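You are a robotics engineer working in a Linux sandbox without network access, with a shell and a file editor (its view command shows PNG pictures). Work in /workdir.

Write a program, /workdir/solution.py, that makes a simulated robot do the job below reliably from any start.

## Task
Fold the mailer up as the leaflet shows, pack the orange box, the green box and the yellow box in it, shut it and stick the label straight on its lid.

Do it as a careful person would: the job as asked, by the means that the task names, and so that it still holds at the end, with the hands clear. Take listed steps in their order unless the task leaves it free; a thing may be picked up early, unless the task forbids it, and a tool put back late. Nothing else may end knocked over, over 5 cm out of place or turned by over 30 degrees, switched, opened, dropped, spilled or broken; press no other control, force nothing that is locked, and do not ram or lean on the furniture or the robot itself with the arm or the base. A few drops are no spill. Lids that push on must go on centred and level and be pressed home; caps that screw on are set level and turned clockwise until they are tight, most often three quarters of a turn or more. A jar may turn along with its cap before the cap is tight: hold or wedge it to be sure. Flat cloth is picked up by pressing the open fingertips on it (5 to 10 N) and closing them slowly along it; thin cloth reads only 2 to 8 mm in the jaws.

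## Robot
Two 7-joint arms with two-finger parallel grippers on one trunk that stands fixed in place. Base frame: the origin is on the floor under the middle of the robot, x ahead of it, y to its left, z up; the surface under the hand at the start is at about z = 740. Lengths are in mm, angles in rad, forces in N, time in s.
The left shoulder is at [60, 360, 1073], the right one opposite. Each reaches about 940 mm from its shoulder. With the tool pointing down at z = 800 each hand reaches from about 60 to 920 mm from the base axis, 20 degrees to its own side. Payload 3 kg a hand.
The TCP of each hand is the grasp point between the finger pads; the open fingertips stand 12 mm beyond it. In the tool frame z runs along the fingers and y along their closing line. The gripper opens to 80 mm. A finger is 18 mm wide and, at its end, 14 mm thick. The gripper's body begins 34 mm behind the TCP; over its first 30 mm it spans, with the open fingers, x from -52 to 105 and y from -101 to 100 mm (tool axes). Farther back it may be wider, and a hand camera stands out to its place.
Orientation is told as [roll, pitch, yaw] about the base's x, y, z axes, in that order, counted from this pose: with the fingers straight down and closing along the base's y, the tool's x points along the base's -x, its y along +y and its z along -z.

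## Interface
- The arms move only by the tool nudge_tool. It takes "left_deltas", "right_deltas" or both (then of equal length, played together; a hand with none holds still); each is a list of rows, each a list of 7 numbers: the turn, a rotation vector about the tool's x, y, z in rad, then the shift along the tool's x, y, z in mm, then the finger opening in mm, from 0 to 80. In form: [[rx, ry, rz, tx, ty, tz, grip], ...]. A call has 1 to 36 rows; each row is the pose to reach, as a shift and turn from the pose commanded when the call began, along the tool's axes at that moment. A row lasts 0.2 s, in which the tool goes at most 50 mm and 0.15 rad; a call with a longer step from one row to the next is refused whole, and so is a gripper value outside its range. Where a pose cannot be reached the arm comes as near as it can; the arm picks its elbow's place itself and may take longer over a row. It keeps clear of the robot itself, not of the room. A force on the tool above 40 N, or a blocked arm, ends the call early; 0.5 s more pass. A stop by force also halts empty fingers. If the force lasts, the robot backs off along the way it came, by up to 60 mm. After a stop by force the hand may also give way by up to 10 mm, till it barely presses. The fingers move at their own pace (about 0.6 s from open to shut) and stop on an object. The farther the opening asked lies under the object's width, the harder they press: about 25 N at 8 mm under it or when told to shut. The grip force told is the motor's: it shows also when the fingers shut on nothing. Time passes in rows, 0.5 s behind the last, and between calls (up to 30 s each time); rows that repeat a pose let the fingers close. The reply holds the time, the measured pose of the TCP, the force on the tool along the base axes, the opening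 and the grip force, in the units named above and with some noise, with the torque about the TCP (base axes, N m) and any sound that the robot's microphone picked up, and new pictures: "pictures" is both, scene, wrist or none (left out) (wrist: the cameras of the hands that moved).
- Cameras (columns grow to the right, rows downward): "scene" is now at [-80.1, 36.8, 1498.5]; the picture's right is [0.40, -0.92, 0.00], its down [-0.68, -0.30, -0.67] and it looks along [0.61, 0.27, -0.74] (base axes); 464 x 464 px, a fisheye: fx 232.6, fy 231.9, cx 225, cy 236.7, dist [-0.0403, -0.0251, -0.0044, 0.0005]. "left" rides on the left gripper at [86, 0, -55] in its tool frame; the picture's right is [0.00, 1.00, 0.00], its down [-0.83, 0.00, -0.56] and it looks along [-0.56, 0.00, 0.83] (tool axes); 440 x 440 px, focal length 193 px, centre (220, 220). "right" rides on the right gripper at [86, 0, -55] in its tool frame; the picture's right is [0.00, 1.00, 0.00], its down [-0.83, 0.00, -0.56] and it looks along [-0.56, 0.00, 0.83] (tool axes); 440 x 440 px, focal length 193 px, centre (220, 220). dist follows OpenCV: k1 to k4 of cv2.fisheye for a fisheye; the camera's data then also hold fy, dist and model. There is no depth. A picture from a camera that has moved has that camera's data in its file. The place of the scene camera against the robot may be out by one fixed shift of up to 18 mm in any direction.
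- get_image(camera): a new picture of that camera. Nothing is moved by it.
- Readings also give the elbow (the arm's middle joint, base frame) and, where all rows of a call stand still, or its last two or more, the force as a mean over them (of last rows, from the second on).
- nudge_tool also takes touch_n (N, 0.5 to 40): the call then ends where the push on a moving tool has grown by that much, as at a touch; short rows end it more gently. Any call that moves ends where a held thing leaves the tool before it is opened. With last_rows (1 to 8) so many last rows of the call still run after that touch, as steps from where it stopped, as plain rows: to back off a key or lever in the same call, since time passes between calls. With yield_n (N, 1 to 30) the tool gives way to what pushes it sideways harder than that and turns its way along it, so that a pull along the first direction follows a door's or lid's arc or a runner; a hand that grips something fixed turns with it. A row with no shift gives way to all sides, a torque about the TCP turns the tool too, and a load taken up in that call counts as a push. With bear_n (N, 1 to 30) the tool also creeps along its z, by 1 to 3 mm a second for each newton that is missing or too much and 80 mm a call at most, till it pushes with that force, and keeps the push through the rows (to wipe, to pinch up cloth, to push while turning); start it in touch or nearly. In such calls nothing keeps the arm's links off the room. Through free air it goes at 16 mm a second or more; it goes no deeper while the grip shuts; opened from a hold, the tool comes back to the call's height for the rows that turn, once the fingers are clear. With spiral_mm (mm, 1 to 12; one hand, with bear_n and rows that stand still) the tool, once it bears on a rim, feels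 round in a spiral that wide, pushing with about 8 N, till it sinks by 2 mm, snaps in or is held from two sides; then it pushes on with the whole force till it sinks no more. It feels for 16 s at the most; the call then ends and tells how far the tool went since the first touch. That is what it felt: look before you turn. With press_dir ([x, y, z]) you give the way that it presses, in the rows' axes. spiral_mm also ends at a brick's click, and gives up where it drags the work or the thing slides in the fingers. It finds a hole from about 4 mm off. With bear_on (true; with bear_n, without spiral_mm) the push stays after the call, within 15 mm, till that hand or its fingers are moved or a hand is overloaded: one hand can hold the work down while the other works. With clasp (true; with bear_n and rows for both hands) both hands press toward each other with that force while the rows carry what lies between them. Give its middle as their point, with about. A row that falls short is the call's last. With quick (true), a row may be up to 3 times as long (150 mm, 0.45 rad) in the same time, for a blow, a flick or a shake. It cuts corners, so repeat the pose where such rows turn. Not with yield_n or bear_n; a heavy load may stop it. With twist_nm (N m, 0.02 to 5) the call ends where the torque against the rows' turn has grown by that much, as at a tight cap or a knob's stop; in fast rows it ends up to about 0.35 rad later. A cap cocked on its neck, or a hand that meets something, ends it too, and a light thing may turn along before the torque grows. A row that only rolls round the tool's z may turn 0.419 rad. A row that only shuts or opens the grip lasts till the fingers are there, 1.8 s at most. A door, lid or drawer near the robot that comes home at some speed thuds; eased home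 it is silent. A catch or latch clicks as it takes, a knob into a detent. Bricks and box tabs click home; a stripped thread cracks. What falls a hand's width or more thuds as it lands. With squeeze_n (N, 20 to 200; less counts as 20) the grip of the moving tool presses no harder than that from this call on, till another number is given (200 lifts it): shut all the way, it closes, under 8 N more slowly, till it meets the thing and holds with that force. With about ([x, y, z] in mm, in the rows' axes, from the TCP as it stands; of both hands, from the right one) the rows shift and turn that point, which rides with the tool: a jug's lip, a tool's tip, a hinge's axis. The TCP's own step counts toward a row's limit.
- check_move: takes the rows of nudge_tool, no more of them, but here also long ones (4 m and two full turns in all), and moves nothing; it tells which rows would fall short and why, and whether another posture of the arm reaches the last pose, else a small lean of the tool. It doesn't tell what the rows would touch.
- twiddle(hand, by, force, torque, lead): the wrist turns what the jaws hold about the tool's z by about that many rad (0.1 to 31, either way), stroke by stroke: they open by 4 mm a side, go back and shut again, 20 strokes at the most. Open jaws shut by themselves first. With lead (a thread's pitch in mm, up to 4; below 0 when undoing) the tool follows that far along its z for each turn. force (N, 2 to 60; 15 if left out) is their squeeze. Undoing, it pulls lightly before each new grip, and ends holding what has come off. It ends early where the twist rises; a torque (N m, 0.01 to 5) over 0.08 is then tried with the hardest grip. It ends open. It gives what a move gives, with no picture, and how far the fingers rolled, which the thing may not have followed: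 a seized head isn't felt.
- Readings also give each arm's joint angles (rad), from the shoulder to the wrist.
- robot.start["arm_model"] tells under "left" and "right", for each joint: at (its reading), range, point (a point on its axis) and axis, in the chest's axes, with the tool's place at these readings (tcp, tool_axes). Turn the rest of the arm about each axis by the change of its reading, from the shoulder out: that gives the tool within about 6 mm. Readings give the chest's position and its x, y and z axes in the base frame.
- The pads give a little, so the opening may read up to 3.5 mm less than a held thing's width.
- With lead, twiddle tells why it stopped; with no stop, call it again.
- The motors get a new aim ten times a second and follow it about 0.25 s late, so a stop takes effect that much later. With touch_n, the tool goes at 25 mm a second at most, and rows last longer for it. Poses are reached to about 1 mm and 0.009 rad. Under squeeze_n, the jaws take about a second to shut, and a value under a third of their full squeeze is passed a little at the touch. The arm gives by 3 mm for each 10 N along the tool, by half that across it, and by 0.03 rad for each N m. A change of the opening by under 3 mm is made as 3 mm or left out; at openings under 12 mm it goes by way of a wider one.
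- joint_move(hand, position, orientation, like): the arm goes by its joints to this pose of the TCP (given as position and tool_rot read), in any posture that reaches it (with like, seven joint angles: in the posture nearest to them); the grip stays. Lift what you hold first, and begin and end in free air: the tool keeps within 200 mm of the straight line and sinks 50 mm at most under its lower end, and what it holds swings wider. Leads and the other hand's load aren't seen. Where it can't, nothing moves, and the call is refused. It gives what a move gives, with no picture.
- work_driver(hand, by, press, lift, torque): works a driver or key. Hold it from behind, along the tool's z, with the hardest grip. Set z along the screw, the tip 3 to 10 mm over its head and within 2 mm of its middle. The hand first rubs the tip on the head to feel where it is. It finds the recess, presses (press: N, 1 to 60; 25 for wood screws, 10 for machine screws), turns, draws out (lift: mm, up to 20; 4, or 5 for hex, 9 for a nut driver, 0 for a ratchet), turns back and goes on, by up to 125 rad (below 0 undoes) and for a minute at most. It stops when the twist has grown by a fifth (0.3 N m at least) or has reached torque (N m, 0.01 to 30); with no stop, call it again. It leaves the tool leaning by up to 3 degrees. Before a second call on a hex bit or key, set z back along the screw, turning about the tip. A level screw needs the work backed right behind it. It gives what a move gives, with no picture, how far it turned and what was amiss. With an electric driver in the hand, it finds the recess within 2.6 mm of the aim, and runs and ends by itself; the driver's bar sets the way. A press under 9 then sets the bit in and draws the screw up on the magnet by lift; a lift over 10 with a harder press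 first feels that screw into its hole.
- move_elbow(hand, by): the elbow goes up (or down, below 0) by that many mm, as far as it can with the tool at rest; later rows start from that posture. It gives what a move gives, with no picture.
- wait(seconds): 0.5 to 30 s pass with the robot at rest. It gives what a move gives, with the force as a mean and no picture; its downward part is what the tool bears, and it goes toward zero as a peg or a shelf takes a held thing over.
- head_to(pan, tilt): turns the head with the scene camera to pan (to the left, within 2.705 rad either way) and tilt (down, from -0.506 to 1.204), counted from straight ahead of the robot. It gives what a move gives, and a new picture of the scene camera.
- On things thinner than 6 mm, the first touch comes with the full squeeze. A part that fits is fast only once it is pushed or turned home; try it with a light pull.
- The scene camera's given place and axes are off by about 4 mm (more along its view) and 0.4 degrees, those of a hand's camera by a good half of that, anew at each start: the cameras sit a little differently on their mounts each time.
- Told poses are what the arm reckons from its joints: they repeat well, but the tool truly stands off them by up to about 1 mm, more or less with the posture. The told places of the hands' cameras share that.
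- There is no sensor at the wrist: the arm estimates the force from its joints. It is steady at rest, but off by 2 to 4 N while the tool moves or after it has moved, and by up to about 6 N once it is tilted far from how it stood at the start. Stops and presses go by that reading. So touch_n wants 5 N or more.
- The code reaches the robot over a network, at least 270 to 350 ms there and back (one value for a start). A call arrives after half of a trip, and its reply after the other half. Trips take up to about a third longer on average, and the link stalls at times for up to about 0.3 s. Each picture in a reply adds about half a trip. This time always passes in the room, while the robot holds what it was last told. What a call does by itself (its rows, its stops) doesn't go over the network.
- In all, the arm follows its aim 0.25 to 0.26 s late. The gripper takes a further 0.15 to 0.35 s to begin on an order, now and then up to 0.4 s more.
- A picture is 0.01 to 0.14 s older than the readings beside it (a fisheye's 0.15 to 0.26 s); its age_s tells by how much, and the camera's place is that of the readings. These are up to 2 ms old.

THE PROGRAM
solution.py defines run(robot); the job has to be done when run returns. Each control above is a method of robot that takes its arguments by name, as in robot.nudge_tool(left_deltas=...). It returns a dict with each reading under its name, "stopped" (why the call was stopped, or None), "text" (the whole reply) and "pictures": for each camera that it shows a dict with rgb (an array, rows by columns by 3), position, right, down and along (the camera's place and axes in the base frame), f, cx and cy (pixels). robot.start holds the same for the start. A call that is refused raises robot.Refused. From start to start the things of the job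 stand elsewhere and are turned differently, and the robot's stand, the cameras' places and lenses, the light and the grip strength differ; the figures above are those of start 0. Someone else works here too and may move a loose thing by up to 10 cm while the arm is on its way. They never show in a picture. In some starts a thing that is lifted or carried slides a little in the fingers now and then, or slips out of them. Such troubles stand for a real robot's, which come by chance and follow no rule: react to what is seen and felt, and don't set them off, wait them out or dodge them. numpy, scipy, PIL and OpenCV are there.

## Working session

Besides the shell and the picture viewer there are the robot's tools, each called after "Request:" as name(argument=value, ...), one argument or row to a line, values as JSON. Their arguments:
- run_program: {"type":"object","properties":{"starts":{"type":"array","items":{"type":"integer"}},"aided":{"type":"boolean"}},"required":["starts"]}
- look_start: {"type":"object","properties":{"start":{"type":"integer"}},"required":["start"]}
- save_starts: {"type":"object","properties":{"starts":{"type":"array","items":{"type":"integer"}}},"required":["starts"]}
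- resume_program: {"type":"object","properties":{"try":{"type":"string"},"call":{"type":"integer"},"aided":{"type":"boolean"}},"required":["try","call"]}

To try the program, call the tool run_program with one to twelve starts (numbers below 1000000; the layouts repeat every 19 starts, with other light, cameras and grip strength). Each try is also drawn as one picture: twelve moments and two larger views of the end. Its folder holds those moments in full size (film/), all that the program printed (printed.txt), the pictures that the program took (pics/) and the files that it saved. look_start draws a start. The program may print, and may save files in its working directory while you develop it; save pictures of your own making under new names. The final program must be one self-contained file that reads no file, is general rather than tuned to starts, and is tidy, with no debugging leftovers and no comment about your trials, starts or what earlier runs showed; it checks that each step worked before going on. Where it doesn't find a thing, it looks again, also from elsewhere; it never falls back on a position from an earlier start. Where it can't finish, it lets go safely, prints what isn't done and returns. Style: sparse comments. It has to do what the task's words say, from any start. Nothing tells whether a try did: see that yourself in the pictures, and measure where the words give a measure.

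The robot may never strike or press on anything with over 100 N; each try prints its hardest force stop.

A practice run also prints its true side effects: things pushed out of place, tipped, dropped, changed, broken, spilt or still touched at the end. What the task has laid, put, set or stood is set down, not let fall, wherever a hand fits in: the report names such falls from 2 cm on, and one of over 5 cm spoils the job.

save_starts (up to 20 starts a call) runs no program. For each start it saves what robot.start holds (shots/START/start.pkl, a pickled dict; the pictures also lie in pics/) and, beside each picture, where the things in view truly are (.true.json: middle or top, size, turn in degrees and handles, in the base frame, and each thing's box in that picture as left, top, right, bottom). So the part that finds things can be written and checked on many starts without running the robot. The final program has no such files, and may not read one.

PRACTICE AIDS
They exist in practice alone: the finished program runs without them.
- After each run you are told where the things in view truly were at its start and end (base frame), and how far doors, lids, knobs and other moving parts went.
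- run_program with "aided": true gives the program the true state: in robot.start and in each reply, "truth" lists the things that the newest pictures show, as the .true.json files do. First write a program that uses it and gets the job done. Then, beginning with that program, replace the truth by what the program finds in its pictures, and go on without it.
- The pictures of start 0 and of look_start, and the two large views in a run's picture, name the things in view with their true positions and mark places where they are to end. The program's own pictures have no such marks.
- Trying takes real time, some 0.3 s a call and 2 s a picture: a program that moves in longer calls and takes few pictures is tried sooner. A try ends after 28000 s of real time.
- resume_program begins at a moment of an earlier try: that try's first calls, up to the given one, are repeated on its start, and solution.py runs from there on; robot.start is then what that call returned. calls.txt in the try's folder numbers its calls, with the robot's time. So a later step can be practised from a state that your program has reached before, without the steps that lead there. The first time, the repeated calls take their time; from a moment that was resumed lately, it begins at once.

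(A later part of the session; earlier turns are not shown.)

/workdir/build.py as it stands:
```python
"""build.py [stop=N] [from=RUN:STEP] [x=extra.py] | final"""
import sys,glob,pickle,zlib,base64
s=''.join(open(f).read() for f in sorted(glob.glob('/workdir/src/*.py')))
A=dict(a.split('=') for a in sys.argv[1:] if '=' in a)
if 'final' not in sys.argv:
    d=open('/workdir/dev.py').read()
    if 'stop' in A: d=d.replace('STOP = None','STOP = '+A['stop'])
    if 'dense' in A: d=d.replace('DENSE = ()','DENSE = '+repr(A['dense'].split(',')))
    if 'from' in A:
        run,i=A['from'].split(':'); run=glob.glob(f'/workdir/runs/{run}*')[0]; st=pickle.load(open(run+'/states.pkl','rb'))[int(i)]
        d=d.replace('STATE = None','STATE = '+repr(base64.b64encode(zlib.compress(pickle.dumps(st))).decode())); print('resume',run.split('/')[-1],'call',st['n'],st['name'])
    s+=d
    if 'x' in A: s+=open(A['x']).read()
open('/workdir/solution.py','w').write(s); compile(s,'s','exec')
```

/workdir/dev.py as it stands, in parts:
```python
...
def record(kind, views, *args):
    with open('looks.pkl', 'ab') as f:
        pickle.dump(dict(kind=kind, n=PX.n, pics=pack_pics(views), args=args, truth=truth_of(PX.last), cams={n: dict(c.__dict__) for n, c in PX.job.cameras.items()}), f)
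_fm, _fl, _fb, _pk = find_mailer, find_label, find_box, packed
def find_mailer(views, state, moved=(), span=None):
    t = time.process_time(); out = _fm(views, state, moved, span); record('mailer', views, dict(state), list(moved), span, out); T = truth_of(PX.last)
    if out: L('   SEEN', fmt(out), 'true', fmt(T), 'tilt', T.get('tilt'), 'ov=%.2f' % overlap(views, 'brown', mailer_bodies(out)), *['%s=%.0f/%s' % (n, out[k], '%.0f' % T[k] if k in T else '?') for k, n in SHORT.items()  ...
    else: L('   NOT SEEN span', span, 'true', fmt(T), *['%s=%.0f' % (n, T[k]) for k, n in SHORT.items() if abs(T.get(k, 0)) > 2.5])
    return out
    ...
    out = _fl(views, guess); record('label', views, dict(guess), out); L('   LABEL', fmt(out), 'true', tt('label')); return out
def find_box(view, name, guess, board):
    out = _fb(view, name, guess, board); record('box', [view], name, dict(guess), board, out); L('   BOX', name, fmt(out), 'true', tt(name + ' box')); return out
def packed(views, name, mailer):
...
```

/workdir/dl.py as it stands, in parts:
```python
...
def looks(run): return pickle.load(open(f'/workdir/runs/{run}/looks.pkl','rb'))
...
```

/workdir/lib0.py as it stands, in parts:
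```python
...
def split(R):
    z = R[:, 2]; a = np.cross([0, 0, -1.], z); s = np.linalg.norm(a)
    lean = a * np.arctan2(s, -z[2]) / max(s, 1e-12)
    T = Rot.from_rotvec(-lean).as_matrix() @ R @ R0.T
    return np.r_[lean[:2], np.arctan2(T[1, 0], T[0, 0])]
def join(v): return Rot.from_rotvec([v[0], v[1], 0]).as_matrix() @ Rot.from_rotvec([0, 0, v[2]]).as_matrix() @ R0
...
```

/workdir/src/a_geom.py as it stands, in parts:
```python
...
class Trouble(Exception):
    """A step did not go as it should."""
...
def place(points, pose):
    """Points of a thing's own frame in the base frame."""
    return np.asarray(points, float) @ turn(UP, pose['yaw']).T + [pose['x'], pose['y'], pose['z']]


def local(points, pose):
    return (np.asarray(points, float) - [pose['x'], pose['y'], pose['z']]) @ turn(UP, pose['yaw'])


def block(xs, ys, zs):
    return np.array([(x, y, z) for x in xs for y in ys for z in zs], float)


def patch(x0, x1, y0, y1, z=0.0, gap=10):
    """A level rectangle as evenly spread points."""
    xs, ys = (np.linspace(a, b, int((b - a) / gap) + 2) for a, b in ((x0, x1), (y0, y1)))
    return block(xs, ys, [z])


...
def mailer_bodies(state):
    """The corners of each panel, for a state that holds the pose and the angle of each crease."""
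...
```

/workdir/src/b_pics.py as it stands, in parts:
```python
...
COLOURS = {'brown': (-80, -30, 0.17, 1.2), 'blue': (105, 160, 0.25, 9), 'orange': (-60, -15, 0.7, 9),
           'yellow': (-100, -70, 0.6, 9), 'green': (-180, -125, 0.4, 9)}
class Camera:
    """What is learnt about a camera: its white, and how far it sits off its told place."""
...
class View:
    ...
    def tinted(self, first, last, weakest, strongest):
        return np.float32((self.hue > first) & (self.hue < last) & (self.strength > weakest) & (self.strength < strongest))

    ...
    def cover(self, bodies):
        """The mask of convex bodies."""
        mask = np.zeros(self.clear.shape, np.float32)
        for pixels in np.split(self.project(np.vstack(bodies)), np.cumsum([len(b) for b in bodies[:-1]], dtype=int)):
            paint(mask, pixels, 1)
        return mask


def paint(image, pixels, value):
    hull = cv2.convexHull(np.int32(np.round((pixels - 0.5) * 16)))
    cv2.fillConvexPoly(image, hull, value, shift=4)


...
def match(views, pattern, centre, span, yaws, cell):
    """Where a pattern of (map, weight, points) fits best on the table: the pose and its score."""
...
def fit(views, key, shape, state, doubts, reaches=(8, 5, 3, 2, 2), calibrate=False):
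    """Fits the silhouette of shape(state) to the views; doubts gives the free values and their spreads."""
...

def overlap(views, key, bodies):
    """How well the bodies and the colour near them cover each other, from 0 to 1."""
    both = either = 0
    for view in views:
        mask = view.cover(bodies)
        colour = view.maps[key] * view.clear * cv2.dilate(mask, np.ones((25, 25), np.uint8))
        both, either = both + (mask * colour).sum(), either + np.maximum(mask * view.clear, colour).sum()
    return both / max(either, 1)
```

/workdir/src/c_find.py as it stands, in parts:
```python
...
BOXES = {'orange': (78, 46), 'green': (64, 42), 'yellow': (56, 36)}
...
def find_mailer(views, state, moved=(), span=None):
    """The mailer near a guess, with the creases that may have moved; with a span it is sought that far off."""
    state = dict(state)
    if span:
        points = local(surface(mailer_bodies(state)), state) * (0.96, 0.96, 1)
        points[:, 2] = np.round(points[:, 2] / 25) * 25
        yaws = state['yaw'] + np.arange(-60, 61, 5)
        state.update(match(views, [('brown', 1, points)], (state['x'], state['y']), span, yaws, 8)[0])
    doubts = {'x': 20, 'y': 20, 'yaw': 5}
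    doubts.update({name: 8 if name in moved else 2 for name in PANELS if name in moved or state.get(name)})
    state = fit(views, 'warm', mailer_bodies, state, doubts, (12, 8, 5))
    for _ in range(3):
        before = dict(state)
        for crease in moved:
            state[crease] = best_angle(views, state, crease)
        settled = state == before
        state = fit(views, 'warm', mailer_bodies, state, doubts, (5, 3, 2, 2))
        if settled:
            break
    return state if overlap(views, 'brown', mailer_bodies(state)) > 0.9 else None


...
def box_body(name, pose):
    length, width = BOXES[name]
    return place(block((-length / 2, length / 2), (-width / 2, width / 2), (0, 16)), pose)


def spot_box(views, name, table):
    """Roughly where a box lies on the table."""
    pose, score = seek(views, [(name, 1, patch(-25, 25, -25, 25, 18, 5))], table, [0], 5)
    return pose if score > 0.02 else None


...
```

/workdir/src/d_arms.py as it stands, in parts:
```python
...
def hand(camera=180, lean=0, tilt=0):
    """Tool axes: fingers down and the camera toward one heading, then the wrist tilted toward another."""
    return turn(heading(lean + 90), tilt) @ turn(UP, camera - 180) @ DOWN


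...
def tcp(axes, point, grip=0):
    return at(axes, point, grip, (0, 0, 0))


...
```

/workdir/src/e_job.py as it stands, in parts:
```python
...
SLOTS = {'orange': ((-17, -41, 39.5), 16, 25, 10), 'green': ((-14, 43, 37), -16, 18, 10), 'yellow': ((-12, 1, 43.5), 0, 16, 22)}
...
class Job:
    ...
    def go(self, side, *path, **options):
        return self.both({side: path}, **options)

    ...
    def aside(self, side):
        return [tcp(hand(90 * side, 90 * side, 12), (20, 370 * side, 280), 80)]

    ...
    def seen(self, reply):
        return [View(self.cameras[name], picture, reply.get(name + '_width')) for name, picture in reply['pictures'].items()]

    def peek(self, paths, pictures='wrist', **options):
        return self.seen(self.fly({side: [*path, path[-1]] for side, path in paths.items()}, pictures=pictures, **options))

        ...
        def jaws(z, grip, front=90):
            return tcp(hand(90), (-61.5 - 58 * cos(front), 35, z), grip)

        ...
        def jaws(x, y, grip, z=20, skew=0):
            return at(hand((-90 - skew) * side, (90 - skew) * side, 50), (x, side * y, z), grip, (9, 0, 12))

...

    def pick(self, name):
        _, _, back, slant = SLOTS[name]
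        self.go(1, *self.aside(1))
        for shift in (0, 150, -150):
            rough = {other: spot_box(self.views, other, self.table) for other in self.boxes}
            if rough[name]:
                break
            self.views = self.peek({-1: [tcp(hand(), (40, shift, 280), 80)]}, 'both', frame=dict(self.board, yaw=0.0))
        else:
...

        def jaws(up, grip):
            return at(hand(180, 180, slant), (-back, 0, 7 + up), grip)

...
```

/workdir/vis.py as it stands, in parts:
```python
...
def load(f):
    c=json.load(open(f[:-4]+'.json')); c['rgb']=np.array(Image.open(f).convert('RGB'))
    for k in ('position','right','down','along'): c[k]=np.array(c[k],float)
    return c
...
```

```bash
cd /workdir; python3 - <<'E'
import pickle,glob
for r in ('066_start0','066_start2'):
    f=open(glob.glob(f'runs/*{r}*')[0]+'/looks.pkl','rb'); i=0
    while True:
        try: d=pickle.load(f)
        except EOFError: break
        print(r,i,d['kind'],d['n'],[p[0] for p in d['pics']], d['args'][0] if d['kind'] in('box','packed') else '', d['args'][-1] is not None)
        i+=1
E
```

```text
066_start0 0 mailer 2 ['scene', 'right', 'left']  True
066_start0 1 mailer 5 ['right', 'left']  True
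066_start0 2 mailer 6 ['right', 'left']  True
066_start0 3 mailer 12 ['scene', 'right', 'left']  True
066_start0 4 mailer 21 ['scene', 'right', 'left']  True
066_start0 5 mailer 28 ['scene', 'right', 'left']  True
066_start0 6 mailer 45 ['scene', 'right', 'left']  True
066_start0 7 mailer 65 ['scene', 'right', 'left']  True
066_start0 8 mailer 70 ['scene', 'right', 'left']  True
066_start0 9 mailer 87 ['scene', 'right', 'left']  True
066_start0 10 mailer 96 ['scene', 'right', 'left']  True
066_start0 11 mailer 108 ['scene', 'right', 'left']  True
066_start0 12 mailer 130 ['scene', 'right', 'left']  True
066_start0 13 mailer 137 ['scene', 'right', 'left']  True
066_start0 14 mailer 184 ['scene', 'right', 'left']  True
066_start0 15 mailer 202 ['scene', 'right', 'left']  True
066_start0 16 box 204 ['right'] orange False
066_start0 17 box 204 ['right'] green False
066_start0 18 box 205 ['right'] orange False
066_start0 19 mailer 208 ['scene', 'right', 'left']  True
066_start0 20 mailer 214 ['scene', 'right', 'left']  True
066_start0 21 box 216 ['right'] orange False
066_start0 22 box 216 ['right'] green False
066_start0 23 box 216 ['right'] yellow False
066_start0 24 box 217 ['right'] orange False
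066_start0 25 mailer 220 ['scene', 'right', 'left']  False
066_start0 26 mailer 220 ['scene', 'right', 'left']  False
066_start0 27 mailer 222 ['scene', 'right', 'left']  False
066_start0 28 mailer 222 ['scene', 'right', 'left']  True
066_start0 29 mailer 228 ['scene', 'right', 'left']  False
066_start0 30 mailer 228 ['scene', 'right', 'left']  False
066_start0 31 mailer 230 ['scene', 'right', 'left']  False
066_start0 32 mailer 230 ['scene', 'right', 'left']  False
066_start0 33 mailer 232 ['scene', 'right', 'left']  False
066_start0 34 mailer 232 ['scene', 'right', 'left']  False
066_start0 35 mailer 234 ['scene', 'right', 'left']  False
066_start0 36 mailer 234 ['scene', 'right', 'left']  False
066_start0 37 mailer 236 ['scene', 'right', 'left']  False
066_start0 38 mailer 236 ['scene', 'right', 'left']  False
066_start0 39 mailer 238 ['scene', 'right', 'left']  False
066_start0 40 mailer 238 ['scene', 'right', 'left']  False
066_start2 0 mailer 2 ['scene', 'right', 'left']  False
066_start2 1 mailer 2 ['scene', 'right', 'left']  True
066_start2 2 mailer 5 ['right', 'left']  True
066_start2 3 mailer 6 ['right', 'left']  True
066_start2 4 mailer 12 ['scene', 'right', 'left']  True
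066_start2 5 mailer 22 ['scene', 'right', 'left']  True
066_start2 6 mailer 27 ['scene', 'right', 'left']  True
066_start2 7 mailer 34 ['scene', 'right', 'left']  True
066_start2 8 mailer 39 ['scene', 'right', 'left']  True
066_start2 9 mailer 56 ['scene', 'right', 'left']  True
066_start2 10 mailer 61 ['scene', 'right', 'left']  True
066_start2 11 mailer 81 ['scene', 'right', 'left']  True
066_start2 12 mailer 87 ['scene', 'right', 'left']  True
066_start2 13 mailer 105 ['scene', 'right', 'left']  True
066_start2 14 mailer 115 ['scene', 'right', 'left']  True
066_start2 15 mailer 128 ['scene', 'right', 'left']  True
066_start2 16 mailer 149 ['scene', 'right', 'left']  True
066_start2 17 mailer 156 ['scene', 'right', 'left']  True
066_start2 18 mailer 168 ['scene', 'right', 'left']  True
066_start2 19 mailer 190 ['scene', 'right', 'left']  True
066_start2 20 mailer 195 ['scene', 'right', 'left']  True
066_start2 21 box 197 ['right'] orange True
066_start2 22 box 197 ['right'] green True
066_start2 23 box 197 ['right'] yellow True
066_start2 24 box 198 ['right'] orange True
066_start2 25 box 199 ['right'] orange True
066_start2 26 mailer 205 ['scene', 'right', 'left']  True
066_start2 27 packed 205 ['scene', 'right', 'left'] orange True
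066_start2 28 box 207 ['right'] green True
066_start2 29 box 207 ['right'] yellow True
066_start2 30 box 208 ['right'] green True
066_start2 31 box 209 ['right'] green True
066_start2 32 mailer 215 ['scene', 'right', 'left']  False
066_start2 33 mailer 215 ['scene', 'right', 'left']  False
066_start2 34 mailer 216 ['scene', 'right', 'left']  False
066_start2 35 mailer 216 ['scene', 'right', 'left']  False
066_start2 36 mailer 217 ['scene', 'right', 'left']  False
066_start2 37 mailer 217 ['scene', 'right', 'left']  False
```

```bash
cd /workdir; cat > lk.py <<'E'
import pickle,glob,cv2,numpy as np,types,sys
src=''.join(open(f).read() for f in sorted(glob.glob('/workdir/src/*.py')))
m=types.ModuleType('m'); exec(compile(src,'m','exec'),m.__dict__)
def load(r):
    f=open(glob.glob(f'/workdir/runs/*{r}*')[0]+'/looks.pkl','rb'); out=[]
    while True:
        try: out.append(pickle.load(f))
        except EOFError: return out
def states(r): return pickle.load(open(glob.glob(f'/workdir/runs/*{r}*')[0]+'/states.pkl','rb'))
def views(d):
    cams={}
    for n,c in d['cams'].items(): cams[n]=m.Camera.__new__(m.Camera); cams[n].__dict__.update(c)
    return [m.View(cams[n],{**p,'rgb':cv2.imdecode(p['rgb'],1)},o) for n,p,o in d['pics']]
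def show(rows,name='a'):
    R=[]
    for row in rows:
        ims=[]
        for im in row:
            if im.ndim==2: im=np.dstack([np.uint8(np.clip(im,0,1)*255)]*3)
            ims.append(cv2.resize(np.uint8(im),(440,440)))
        R.append(np.hstack(ims))
    w=max(r.shape[1] for r in R); R=[np.pad(r,((0,0),(0,w-r.shape[1]),(0,0))) for r in R]
    cv2.imwrite(f'/workdir/v/{name}.png',np.vstack(R)[...,::-1])
def tint(v):
    im=v.picture['rgb'].copy()//2
    for k,c in (('orange',(255,0,0)),('green',(0,255,0)),('yellow',(255,255,0))): im[v.maps[k]>0]=c
    return im
E
cat > t_i.py <<'E'
from lk import *
A=load('066_start0'); B=load('066_start2')
rows=[]
for d in (A[15],B[32]):
    V=views(d); rows+= [[v.picture['rgb'] for v in V],[tint(v) for v in V]]
show(rows)
E
python3 t_i.py
```

```text
(no output)
```

View /workdir/v/a.png

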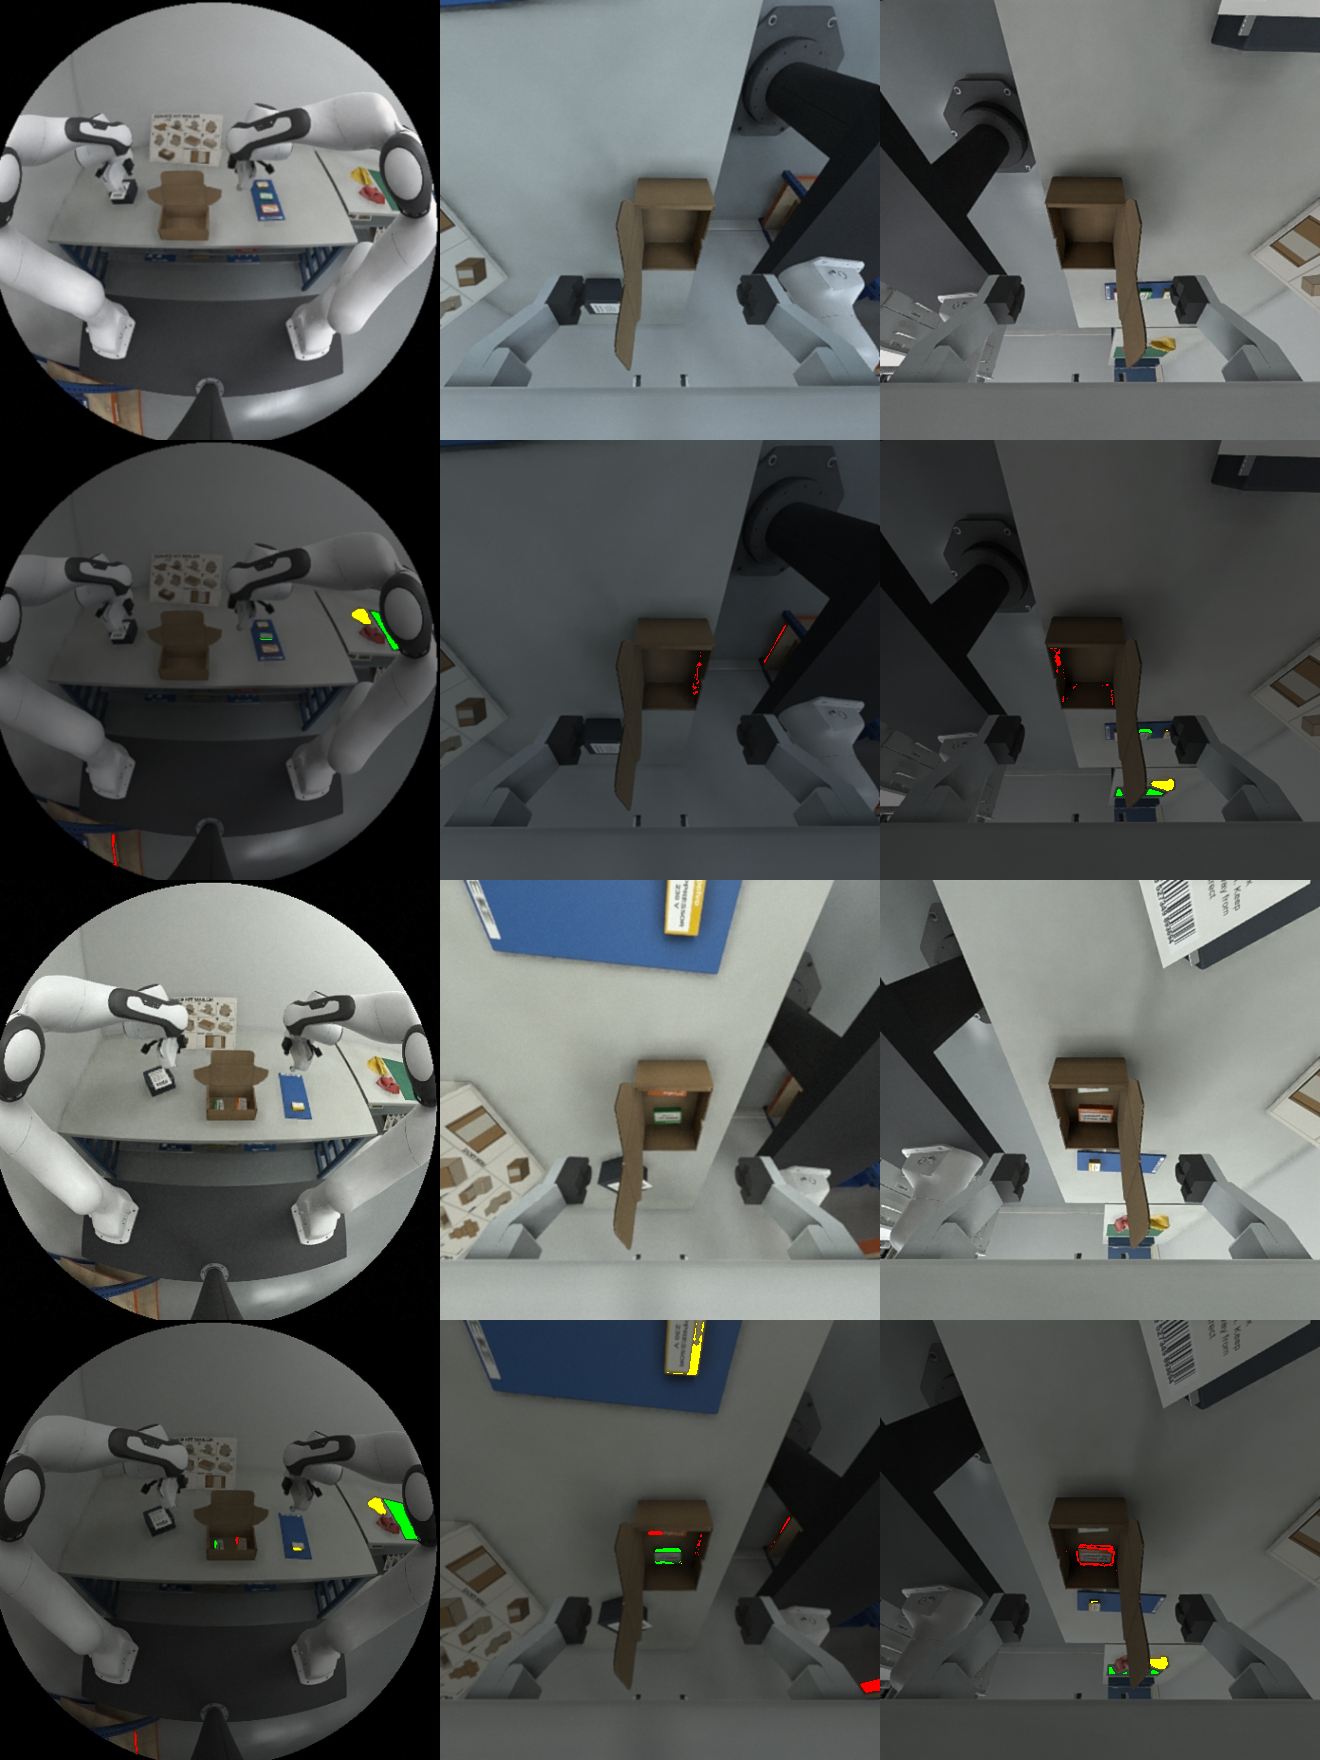

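```bash
cd /workdir; cat > t_i.py <<'E'
from lk import *
A=load('066_start0'); B=load('066_start2')
for tag,d in (('empty',A[15]),('empty',B[20]),('orange',B[26]),('both',B[32])):
    V=views(d); ml=d['args'][0]
    for v in V:
        mask=v.cover([m.place(m.block((-58,58),(-90,90),(3,20)),ml)])*v.clear
        r=(v.rgb[...,0]/v.camera.grey)
        print(tag,v.camera.name,int(v.camera.grey),*[(k,int((v.maps[k]*mask).sum()),np.percentile(v.rgb.max(2)[(v.maps[k]*mask)>0]/v.camera.grey,[10,50,90,100]).round(2)) for k in ('orange','green','yellow') if (v.maps[k]*mask).sum()>0])
E
python3 t_i.py
```

```text
empty scene 146
empty right 152 ('orange', 7, array([0.17, 0.21, 0.21, 0.21]))
empty left 126 ('orange', 20, array([0.2 , 0.21, 0.23, 0.25]))
empty scene 169
empty right 151 ('orange', 12, array([0.2 , 0.22, 0.25, 0.25]))
empty left 138 ('orange', 5, array([0.19, 0.2 , 0.22, 0.24]))
orange scene 169 ('orange', 14, array([0.6 , 0.71, 0.74, 0.77]))
orange right 151 ('orange', 41, array([0.9 , 1.04, 1.13, 1.18]))
orange left 138 ('orange', 241, array([0.17, 0.29, 0.6 , 0.92]))
both scene 169 ('orange', 17, array([0.56, 0.68, 0.72, 0.77])) ('green', 19, array([0.4 , 0.51, 0.56, 0.57]))
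both right 151 ('orange', 60, array([0.78, 0.97, 1.05, 1.09])) ('green', 132, array([0.3 , 0.37, 0.59, 0.7 ])) ('yellow', 1, array([0.26, 0.26, 0.26, 0.26]))
both left 138 ('orange', 252, array([0.19, 0.31, 0.59, 1.  ]))
```

```bash
cd /workdir; python3 - <<'E'
import json,glob
for s in range(19):
    T={}
    for f in glob.glob(f'shots/{s}/pics/*.true.json'):
        d=json.load(open(f)); d=d if isinstance(d,list) else d.get('things',d)
        for t in d: T[t['name']]=t
    if s==0: print(list(T))
    print(s,*[(k.split()[0],[round(v) for v in t['centre'][:2]],t['yaw']) for k,t in T.items() if any(w in k for w in('box','board','tray','mat','label','kit')) and 'mailer' not in k])
E
```

```text
['mailer', 'orange box', 'mailer inside', 'green box', 'yellow box', 'label', 'mailer left back ear', 'mailer left outer wall', 'mailer left wall top', 'mailer left inner wall', 'mailer left lid wing', 'mailer right inner wall', 'mailer back wall', 'service kit board', 'mailer left front ear', 'mailer right wall top']
0 ('orange', [584, -273], -84.0) ('green', [668, -269], -91.0) ('yellow', [752, -264], -85.0) ('label', [661, 444], -91.0) ('service', [669, -268], -87.0)
1 ('orange', [537, -299], -84.0) ('green', [621, -295], -91.0) ('yellow', [705, -290], -85.0) ('label', [591, 443], -96.0) ('service', [622, -295], -87.0)
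2 ('orange', [673, -384], 88.0) ('green', [590, -376], 81.0) ('yellow', [506, -368], 87.0) ('label', [618, 248], -61.0) ('service', [589, -376], 85.0)
3 ('orange', [535, -328], 80.0) ('green', [453, -309], 73.0) ('yellow', [371, -290], 79.0) ('label', [548, 419], -97.0) ('service', [452, -309], 77.0)
4 ('orange', [513, -297], -102.0) ('green', [594, -318], -109.0) ('yellow', [676, -340], -103.0) ('label', [610, 390], -115.0) ('service', [595, -319], -105.0)
5 ('orange', [655, -367], 61.0) ('green', [584, -322], 54.0) ('yellow', [512, -278], 60.0) ('label', [552, 417], -109.0) ('service', [583, -322], 58.0)
6 ('orange', [451, -262], -98.0) ('green', [533, -278], -105.0) ('yellow', [616, -293], -99.0) ('label', [588, 479], -79.0) ('service', [534, -278], -101.0)
7 ('orange', [587, -420], -79.0) ('green', [670, -408], -86.0) ('yellow', [753, -395], -80.0) ('label', [662, 282], -86.0) ('label', [688, 284], -86.0)
8 ('orange', [575, -469], -56.0) ('green', [647, -426], -63.0) ('yellow', [720, -383], -57.0) ('label', [647, 320], -73.0) ('service', [648, -426], -59.0)
9 ('orange', [602, -343], 115.0) ('green', [524, -374], 108.0) ('yellow', [446, -405], 114.0) ('label', [501, 381], -83.0) ('service', [523, -375], 112.0)
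10 ('orange', [550, -244], -86.0) ('green', [634, -243], -93.0) ('yellow', [718, -242], -87.0) ('label', [663, 475], -93.0) ('service', [635, -243], -89.0)
11 ('orange', [620, -495], 28.0) ('green', [584, -419], 21.0) ('yellow', [548, -343], 27.0) ('label', [652, 325], -71.0) ('service', [583, -418], 25.0)
12 ('orange', [579, -443], 115.0) ('green', [501, -474], 108.0) ('yellow', [423, -505], 114.0) ('label', [508, 277], -85.0)
13 ('orange', [532, -319], -99.0) ('green', [614, -337], -106.0) ('yellow', [696, -354], -100.0) ('label', [664, 386], -103.0) ('service', [615, -337], -102.0) ('label', [689, 380], -103.0)
14 ('orange', [547, -487], -61.0) ('green', [622, -450], -68.0) ('yellow', [698, -414], -62.0) ('label', [601, 271], -74.0) ('service', [623, -450], -64.0)
15 ('orange', [749, -385], 89.0) ('green', [665, -380], 82.0) ('yellow', [581, -374], 88.0) ('label', [658, 339], -90.0) ('label', [684, 339], -90.0) ('service', [664, -380], 86.0)
16 ('orange', [459, -298], -60.0) ('green', [533, -259], -67.0) ('yellow', [608, -221], -61.0) ('label', [607, 449], -100.0) ('service', [534, -259], -63.0)
17 ('orange', [624, -317], 86.0) ('green', [540, -308], 79.0) ('yellow', [457, -298], 85.0) ('label', [558, 428], -85.0) ('label', [584, 431], -85.0) ('service', [539, -308], 83.0)
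18 ('orange', [476, -478], -51.0) ('green', [544, -429], -58.0) ('yellow', [612, -379], -52.0) ('label', [531, 312], -85.0) ('service', [545, -428], -54.0)
```

```bash
cd /workdir; python3 - <<'E'
p='src/b_pics.py'; s=open(p).read()
s=s[:s.index('def overlap')]+'''def overlap(views, key, bodies, excused=None):
    """How well the bodies and the colour near them cover each other, from 0 to 1; in one place any colour will do."""
    both = either = 0
    for view in views:
        mask = view.cover(bodies)
        colour = view.maps[key] * cv2.dilate(mask, np.ones((25, 25), np.uint8))
        if excused is not None:
            colour = np.maximum(colour, mask * view.cover([excused]))
        both, either = both + (mask * colour * view.clear).sum(), either + (np.maximum(mask, colour) * view.clear).sum()
    return both / max(either, 1)
'''
open(p,'w').write(s)
p='src/c_find.py'; s=open(p).read()
s=s.replace('''    return state if overlap(views, 'brown', mailer_bodies(state)) > 0.9 else None''','''    # Boxes and label are not brown.
    contents = block((-58, 58), (-45, 45), [77]) if state['lid'] > 60 else block((-58, 58), (-90, 90), (3, 20))
    return state if overlap(views, 'brown', mailer_bodies(state), place(contents, state)) > 0.9 else None''')
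s=s[:s.index('def spot_box')]+'''def vivid(view, name):
    """A box's colour where it is too bright to be card in shadow."""
    return view.maps[name] * (view.rgb.max(2) > 0.4 * view.camera.grey)


def find_box(view, name, guess, board, span=(140, 140)):
    """A box in a close view, within a span of a guess."""
    length, width = BOXES[name]
    first, last = COLOURS[name][:2]
    card = cv2.dilate(cv2.morphologyEx(view.maps['brown'], cv2.MORPH_OPEN, np.ones((7, 7))), np.ones((5, 5)))
    tint = np.maximum(view.maps[name], view.tinted(first - 5, last + 5, 0.22, 9) * (1 - card))
    near = view.cover([place(block((-span[0], span[0]), (-span[1], span[1]), (0, 24)), guess)]) * view.clear
    count, parts = cv2.connectedComponents(np.uint8(cv2.dilate(tint * near, np.ones((3, 3)))))
    sizes = np.bincount(parts.ravel(), (vivid(view, name) * near).ravel(), count)
    pattern = [('box', 1, patch(-length / 2, length / 2, -width / 2, width / 2, 16, 3))]
    for part in np.argsort(-sizes)[:min(3, (sizes > 40).sum())]:
        view.maps['box'] = np.zeros_like(tint)
        paint(view.maps['box'], np.argwhere((parts == part) & (tint > 0))[:, ::-1] + 0.5, 1)
        pose = match([view], pattern, (guess['x'], guess['y']), [max(span)] * 2, range(0, 180, 6), 3)[0]
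        if (abs(local((pose['x'], pose['y'], 0), board)[:2]) < (65, 140)).all():
            pose['z'] += 8
        pose = fit([view], 'box', lambda state: [box_body(name, state)], pose, dict(x=10, y=10, yaw=10), (10, 8, 5, 3, 2))
        if overlap([view], 'box', [box_body(name, pose)]) > 0.55:
            return pose


def packed(views, name, mailer):
    inside = place(block((-58, 58), (-90, 90), (3, 20)), mailer)
    return sum((vivid(view, name) * view.cover([inside]) * view.clear).sum() for view in views) > 20
'''
open(p,'w').write(s)
p='src/e_job.py'; s=open(p).read()
old=s[s.index("    def pick(self, name):"):s.index("        def jaws(up, grip):")]
s=s.replace(old,'''    def find_boxes(self, name):
        """Looks down on the board for the boxes that are left, until the named one is seen."""
        frame = dict(self.board, yaw=(self.board['yaw'] + 40) % 180 - 40)
        for x, y in ((-10, 0), (-10, 90), (-10, -90), (-80, 0)):
            view, = self.peek({-1: [tcp(hand(), (x, y, 220), 80)]}, frame=frame)
            view.clear *= 1 - view.cover(mailer_bodies(self.mailer))
            self.boxes = {other: find_box(view, other, self.board, self.board, (170, 245)) for other in self.boxes}
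            if self.boxes[name]:
                return
        raise Trouble(f'the {name} box cannot be found')

    def pick(self, name):
        _, _, back, slant = SLOTS[name]
        self.go(1, *self.aside(1))
        self.find_boxes(name)

''')
open(p,'w').write(s)
p='dev.py'; s=open(p).read()
s=s.replace("def find_box(view, name, guess, board):\n    out = _fb(view, name, guess, board); record('box', [view], name, dict(guess), board, out)","def find_box(view, name, guess, board, *a):\n    out = _fb(view, name, guess, board, *a); record('box', [view], name, dict(guess), board, a, out)")
open(p,'w').write(s)
E
cat > t_i.py <<'E'
from lk import *
import time
A=load('066_start0'); B=load('066_start2')
for d in (A[15],B[20],B[26],B[32]):
    V=views(d); o=m.find_mailer(V,*d['args'][:3]); print(o and (o['x'],o['y'],o['yaw']),d['truth']['x'],d['truth']['y'],[m.packed(V,k,o) for k in m.BOXES])
for d in B:
    if d['kind']=='box':
        V=views(d); t=time.time(); o=m.find_box(V[0],d['args'][0],d['args'][2],d['args'][2],(170,245)); print(d['args'][0],o,d['truth'].get(d['args'][0]+' box',{}).get('centre'),time.time()-t)
E
python3 t_i.py; grep -n "spot_box\|find_box" mock2.py; grep -n "def seek" -A3 src/c_find.py
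```

```text
(np.float64(485.8243024103268), np.float64(106.21174018693635), np.float64(-0.8566796740453582)) 485.0 107.0 [np.False_, np.False_, np.False_]
(np.float64(507.5166949354633), np.float64(-65.78436230798303), np.float64(0.3402233086844997)) 507.0 -66.0 [np.False_, np.False_, np.False_]
(np.float64(507.33791637675597), np.float64(-65.92421989879672), np.float64(0.3711228667715321)) 507.0 -66.0 [np.True_, np.False_, np.False_]
(np.float64(507.3347501567519), np.float64(-65.57719174281786), np.float64(0.4053629231809256)) 507.0 -66.0 [np.True_, np.True_, np.False_]
orange {'x': np.float64(672.9084990058277), 'y': np.float64(-383.3356819300673), 'z': 748.0, 'yaw': np.float64(88.31428585440163)} [673.0, -384.0, 756.0] 0.07439184188842773
green {'x': np.float64(589.0540058241971), 'y': np.float64(-376.14263462841114), 'z': 748.0, 'yaw': np.float64(81.17878610838103)} [590.0, -377.0, 756.0] 0.050746917724609375
yellow {'x': np.float64(504.7237467844626), 'y': np.float64(-368.88270969488786), 'z': 748.0, 'yaw': np.float64(87.41956600081787)} [506.0, -370.0, 756.0] 0.05017518997192383
orange {'x': np.float64(673.5222948545819), 'y': np.float64(-382.2281589607573), 'z': 748.0, 'yaw': np.float64(87.62310467378319)} [673.0, -384.0, 756.0] 0.05856680870056152
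orange {'x': np.float64(673.2964439037771), 'y': np.float64(-381.8115036486284), 'z': 748.0, 'yaw': np.float64(87.5912529700576)} [673.0, -384.0, 756.0] 0.05983304977416992
green {'x': np.float64(589.1408237784719), 'y': np.float64(-376.40036904714367), 'z': 748.0, 'yaw': np.float64(81.22072174589806)} [590.0, -377.0, 756.0] 0.0549008846282959
yellow {'x': np.float64(505.51397014605766), 'y': np.float64(-368.64587729587635), 'z': 748.0, 'yaw': np.float64(87.47066205867434)} [506.0, -370.0, 756.0] 0.054476022720336914
green {'x': np.float64(589.2619252111505), 'y': np.float64(-376.40045312467805), 'z': 748.0, 'yaw': np.float64(80.9753176855399)} [590.0, -377.0, 756.0] 0.054767608642578125
green {'x': np.float64(589.482365726958), 'y': np.float64(-376.0275532071874), 'z': 748.0, 'yaw': np.float64(80.9026141815923)} [590.0, -377.0, 756.0] 0.0517885684967041
36:    m.find_mailer=lambda v,s,*a:dict(s); m.spot_box=lambda v,n,t:dict(Y[n]); m.find_box=lambda v,n,g,b:dict(Y[n]); m.packed=lambda *a:True; m.find_label=lambda v,g:dict(g)
67:def seek(views, pattern, table, yaws, cell):
68-    """Matches a pattern anywhere on the table."""
69-    return match(views, pattern, (table['x'] + 260, 0), (230, 640), yaws, cell)
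70-
```

```bash
cd /workdir; sed -i 's/m.spot_box=lambda v,n,t:dict(Y\[n\]); m.find_box=lambda v,n,g,b:dict(Y\[n\])/m.find_box=lambda v,n,*a:dict(Y[n])/' mock2.py; python3 mock2.py 2 2>&1 | tail -30; python3 build.py from=066_start2:12 dense=fold_tuck,fold_wing,shut_lid,peel_label,stick_label
```

```text
    raise a wing (525, -55)
34 raise the back wall lfing+/F:-9.1
38 raise the back wall rblock/table:4.8
39 raise the back wall lfing+/base:-9.0 lfing-/base:-9.0 rblock/table:2.8
40 raise the back wall rblock/table:6.1
41 raise the back wall lbody/rfing-:22.2
    raise the back wall (435, 0)
55 fold in the right ears lfing-/F:-6.6
59 fold in the right ears lfing+/lI:-10.0 lfing-/lI:-10.0 lfing+/lT:-4.6 lfing-/lT:-4.6
    fold in the right ears (435, 5)
78 fold in the left ears lfing-/lFE:-14.6 lfing-/F:-12.2
82 fold in the left ears rfing+/rI:-10.0 rfing-/rI:-10.0 rfing+/rT:-4.6 rfing-/rT:-4.6
84 fold in the left ears lbody/feeder:-8.7
85 fold in the left ears lbody/feeder:-5.2
    fold in the left ears (425, 120)
97 stand the walls upright rfing+/rI:-10.0 rfing-/rI:-10.0 rfing+/rT:-4.6 rfing-/rT:-4.6
106 fold and lock the left wall rfing+/rI:-10.0 rfing-/rI:-10.0 rfing+/rT:-4.6 rfing-/rT:-4.6
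122 fold and lock the left wall rfing+/rI:-10.0 rfing-/rI:-10.0 rfing+/rT:-4.6 rfing-/rT:-4.6
138 fold and lock the left wall rfing+/rI:-10.0 rfing-/rI:-10.0 rfing+/rT:-4.6 rfing-/rT:-4.6
Traceback (most recent call last):
  File "/workdir/mock2.py", line 50, in <module>
    r.tag=n; f()
             ~^^
  File "<string>", line 1230, in <lambda>
  File "<string>", line 1220, in attempt
  File "<string>", line 1213, in attempt
  File "<string>", line 1256, in <lambda>
  File "<string>", line 975, in fold_wall
  File "<string>", line 1015, in latch_wall
sol.Trouble: the wall is not in the jaws
resume 066_start2 call 205 pack the green box
```

Request:
resume_program(
  try="066_start2",
  call=205,
  aided=true,
)

```text
start 2: the program ran to its end; ended at 1060 s after 89 calls; force stops 2, the hardest at 57 N; side effects: none; picture: runs/067_start2/film.png
truly, at the start (base frame, mm): mailer middle [455.0, -37.0, 741.0], turned -91.0 degrees; orange box middle [673.0, -384.0, 756.0], turned 88.0 degrees; mailer inside top [459.0, -37.0, 743.0], turned -91.0 degrees; green box middle [590.0, -376.0, 756.0], turned 81.0 degrees; yellow box middle [506.0, -368.0, 756.0], turned 87.0 degrees; label middle [618.0, 248.0, 815.0], turned -61.0 degrees; mailer right inner wall middle [452.0, -251.0, 741.0], turned to 0.0 degrees (shut 90.0, open 0.0); mailer right wall top middle [453.0, -212.0, 741.0], turned to 0.0 degrees (shut 90.0, open 0.0); mailer right outer wall middle [453.0, -172.0, 741.0], turned to 0.0 degrees (shut 90.0, open 0.0); service kit board middle [589.0, -376.0, 744.0], turned 85.0 degrees; mailer right back ear middle [550.0, -161.0, 741.0], turned to 0.0 degrees (shut 90.0, open 0.0); mailer left front ear middle [360.0, 87.0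, 741.0], turned to -0.0 degrees (shut 90.0, open 0.0); mailer left outer wall middle [457.0, 98.0, 741.0], turned to 0.0 degrees (shut 90.0, open 0.0); mailer right front ear middle [357.0, -159.0, 741.0], turned to 0.0 degrees (shut 90.0, open 0.0); mailer front wall middle [357.0, -36.0, 741.0], turned to 0.0 degrees (shut 90.0, open 0.0); mailer left wall top middle [458.0, 138.0, 741.0], turned to 0.0 degrees (shut 90.0, open 0.0)
truly, at the end (base frame, mm): label middle [508.0, -62.0, 814.0], turned -88.0 degrees; mailer right wall top middle [508.0, -157.0, 815.0], turned to 83.7 degrees (shut 90.0, open 0.0); mailer left wall top middle [502.0, 34.0, 815.0], turned to 83.5 degrees (shut 90.0, open 0.0); mailer left lid wing middle [504.0, 26.0, 785.0], turned to 89.9 degrees (shut 90.0, open 0.0); mailer right lid wing middle [509.0, -148.0, 785.0], turned to 91.8 degrees (shut 90.0, open 0.0); mailer right outer wall middle [508.0, -160.0, 778.0], turned to 89.7 degrees (shut 90.0, open 0.0); mailer left outer wall middle [502.0, 37.0, 778.0], turned to 89.7 degrees (shut 90.0, open 0.0); mailer right inner wall middle [508.0, -153.0, 779.0], turned to 95.7 degrees (shut 90.0, open 0.0); mailer left inner wall middle [502.0, 30.0, 779.0], turned to 95.9 degrees (shut 90.0, open 0.0); mailer lid middle [506.0, -61.0, 812.0], turned to 91.5 degrees (shut 90.0, open 0.0); label feeder middle [641.0, 260.0, 777.0], turned -61.0 degrees; service kit board middle [589.0, -377.0, 744.0], turned 85.0 degrees; mailer back wall middle [566.0, -60.0, 778.0], turned to 90.7 degrees (shut 90.0, open 0.0); mailer front wall middle [443.0, -63.0, 778.0], turned to 89.4 degrees (shut 90.0, open 0.0)
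truly, parts that move: mailer right inner wall turns from 90 (shut) to 0 (open) degrees: 0 at the start, 0 to 135.3 on the way, 95.7 at the end; mailer right wall top turns from 90 (shut) to 0 (open) degrees: 0 at the start, -1 to 85 on the way, 83.7 at the end; mailer right outer wall turns from 90 (shut) to 0 (open) degrees: 0 at the start, -2.6 to 90.4 on the way, 89.7 at the end; mailer right back ear turns from 90 (shut) to 0 (open) degrees: 0 at the start, -14.8 to 148.8 on the way, 89.6 at the end; mailer left front ear turns from 90 (shut) to 0 (open) degrees: -0 at the start, -40.5 to 146.7 on the way, 89.6 at the end; mailer left outer wall turns from 90 (shut) to 0 (open) degrees: 0 at the start, -0.4 to 90.4 on the way, 89.7 at the end; mailer right front ear turns from 90 (shut) to 0 (open) degrees: 0 at the start, -40.5 to 150.3 on the way, 89.6 at the end; mailer front wall turns from 90 (shut) to 0 (open) degrees: 0 at the start, 0 to 151.4 on the way, 89.4 at the end
done
```

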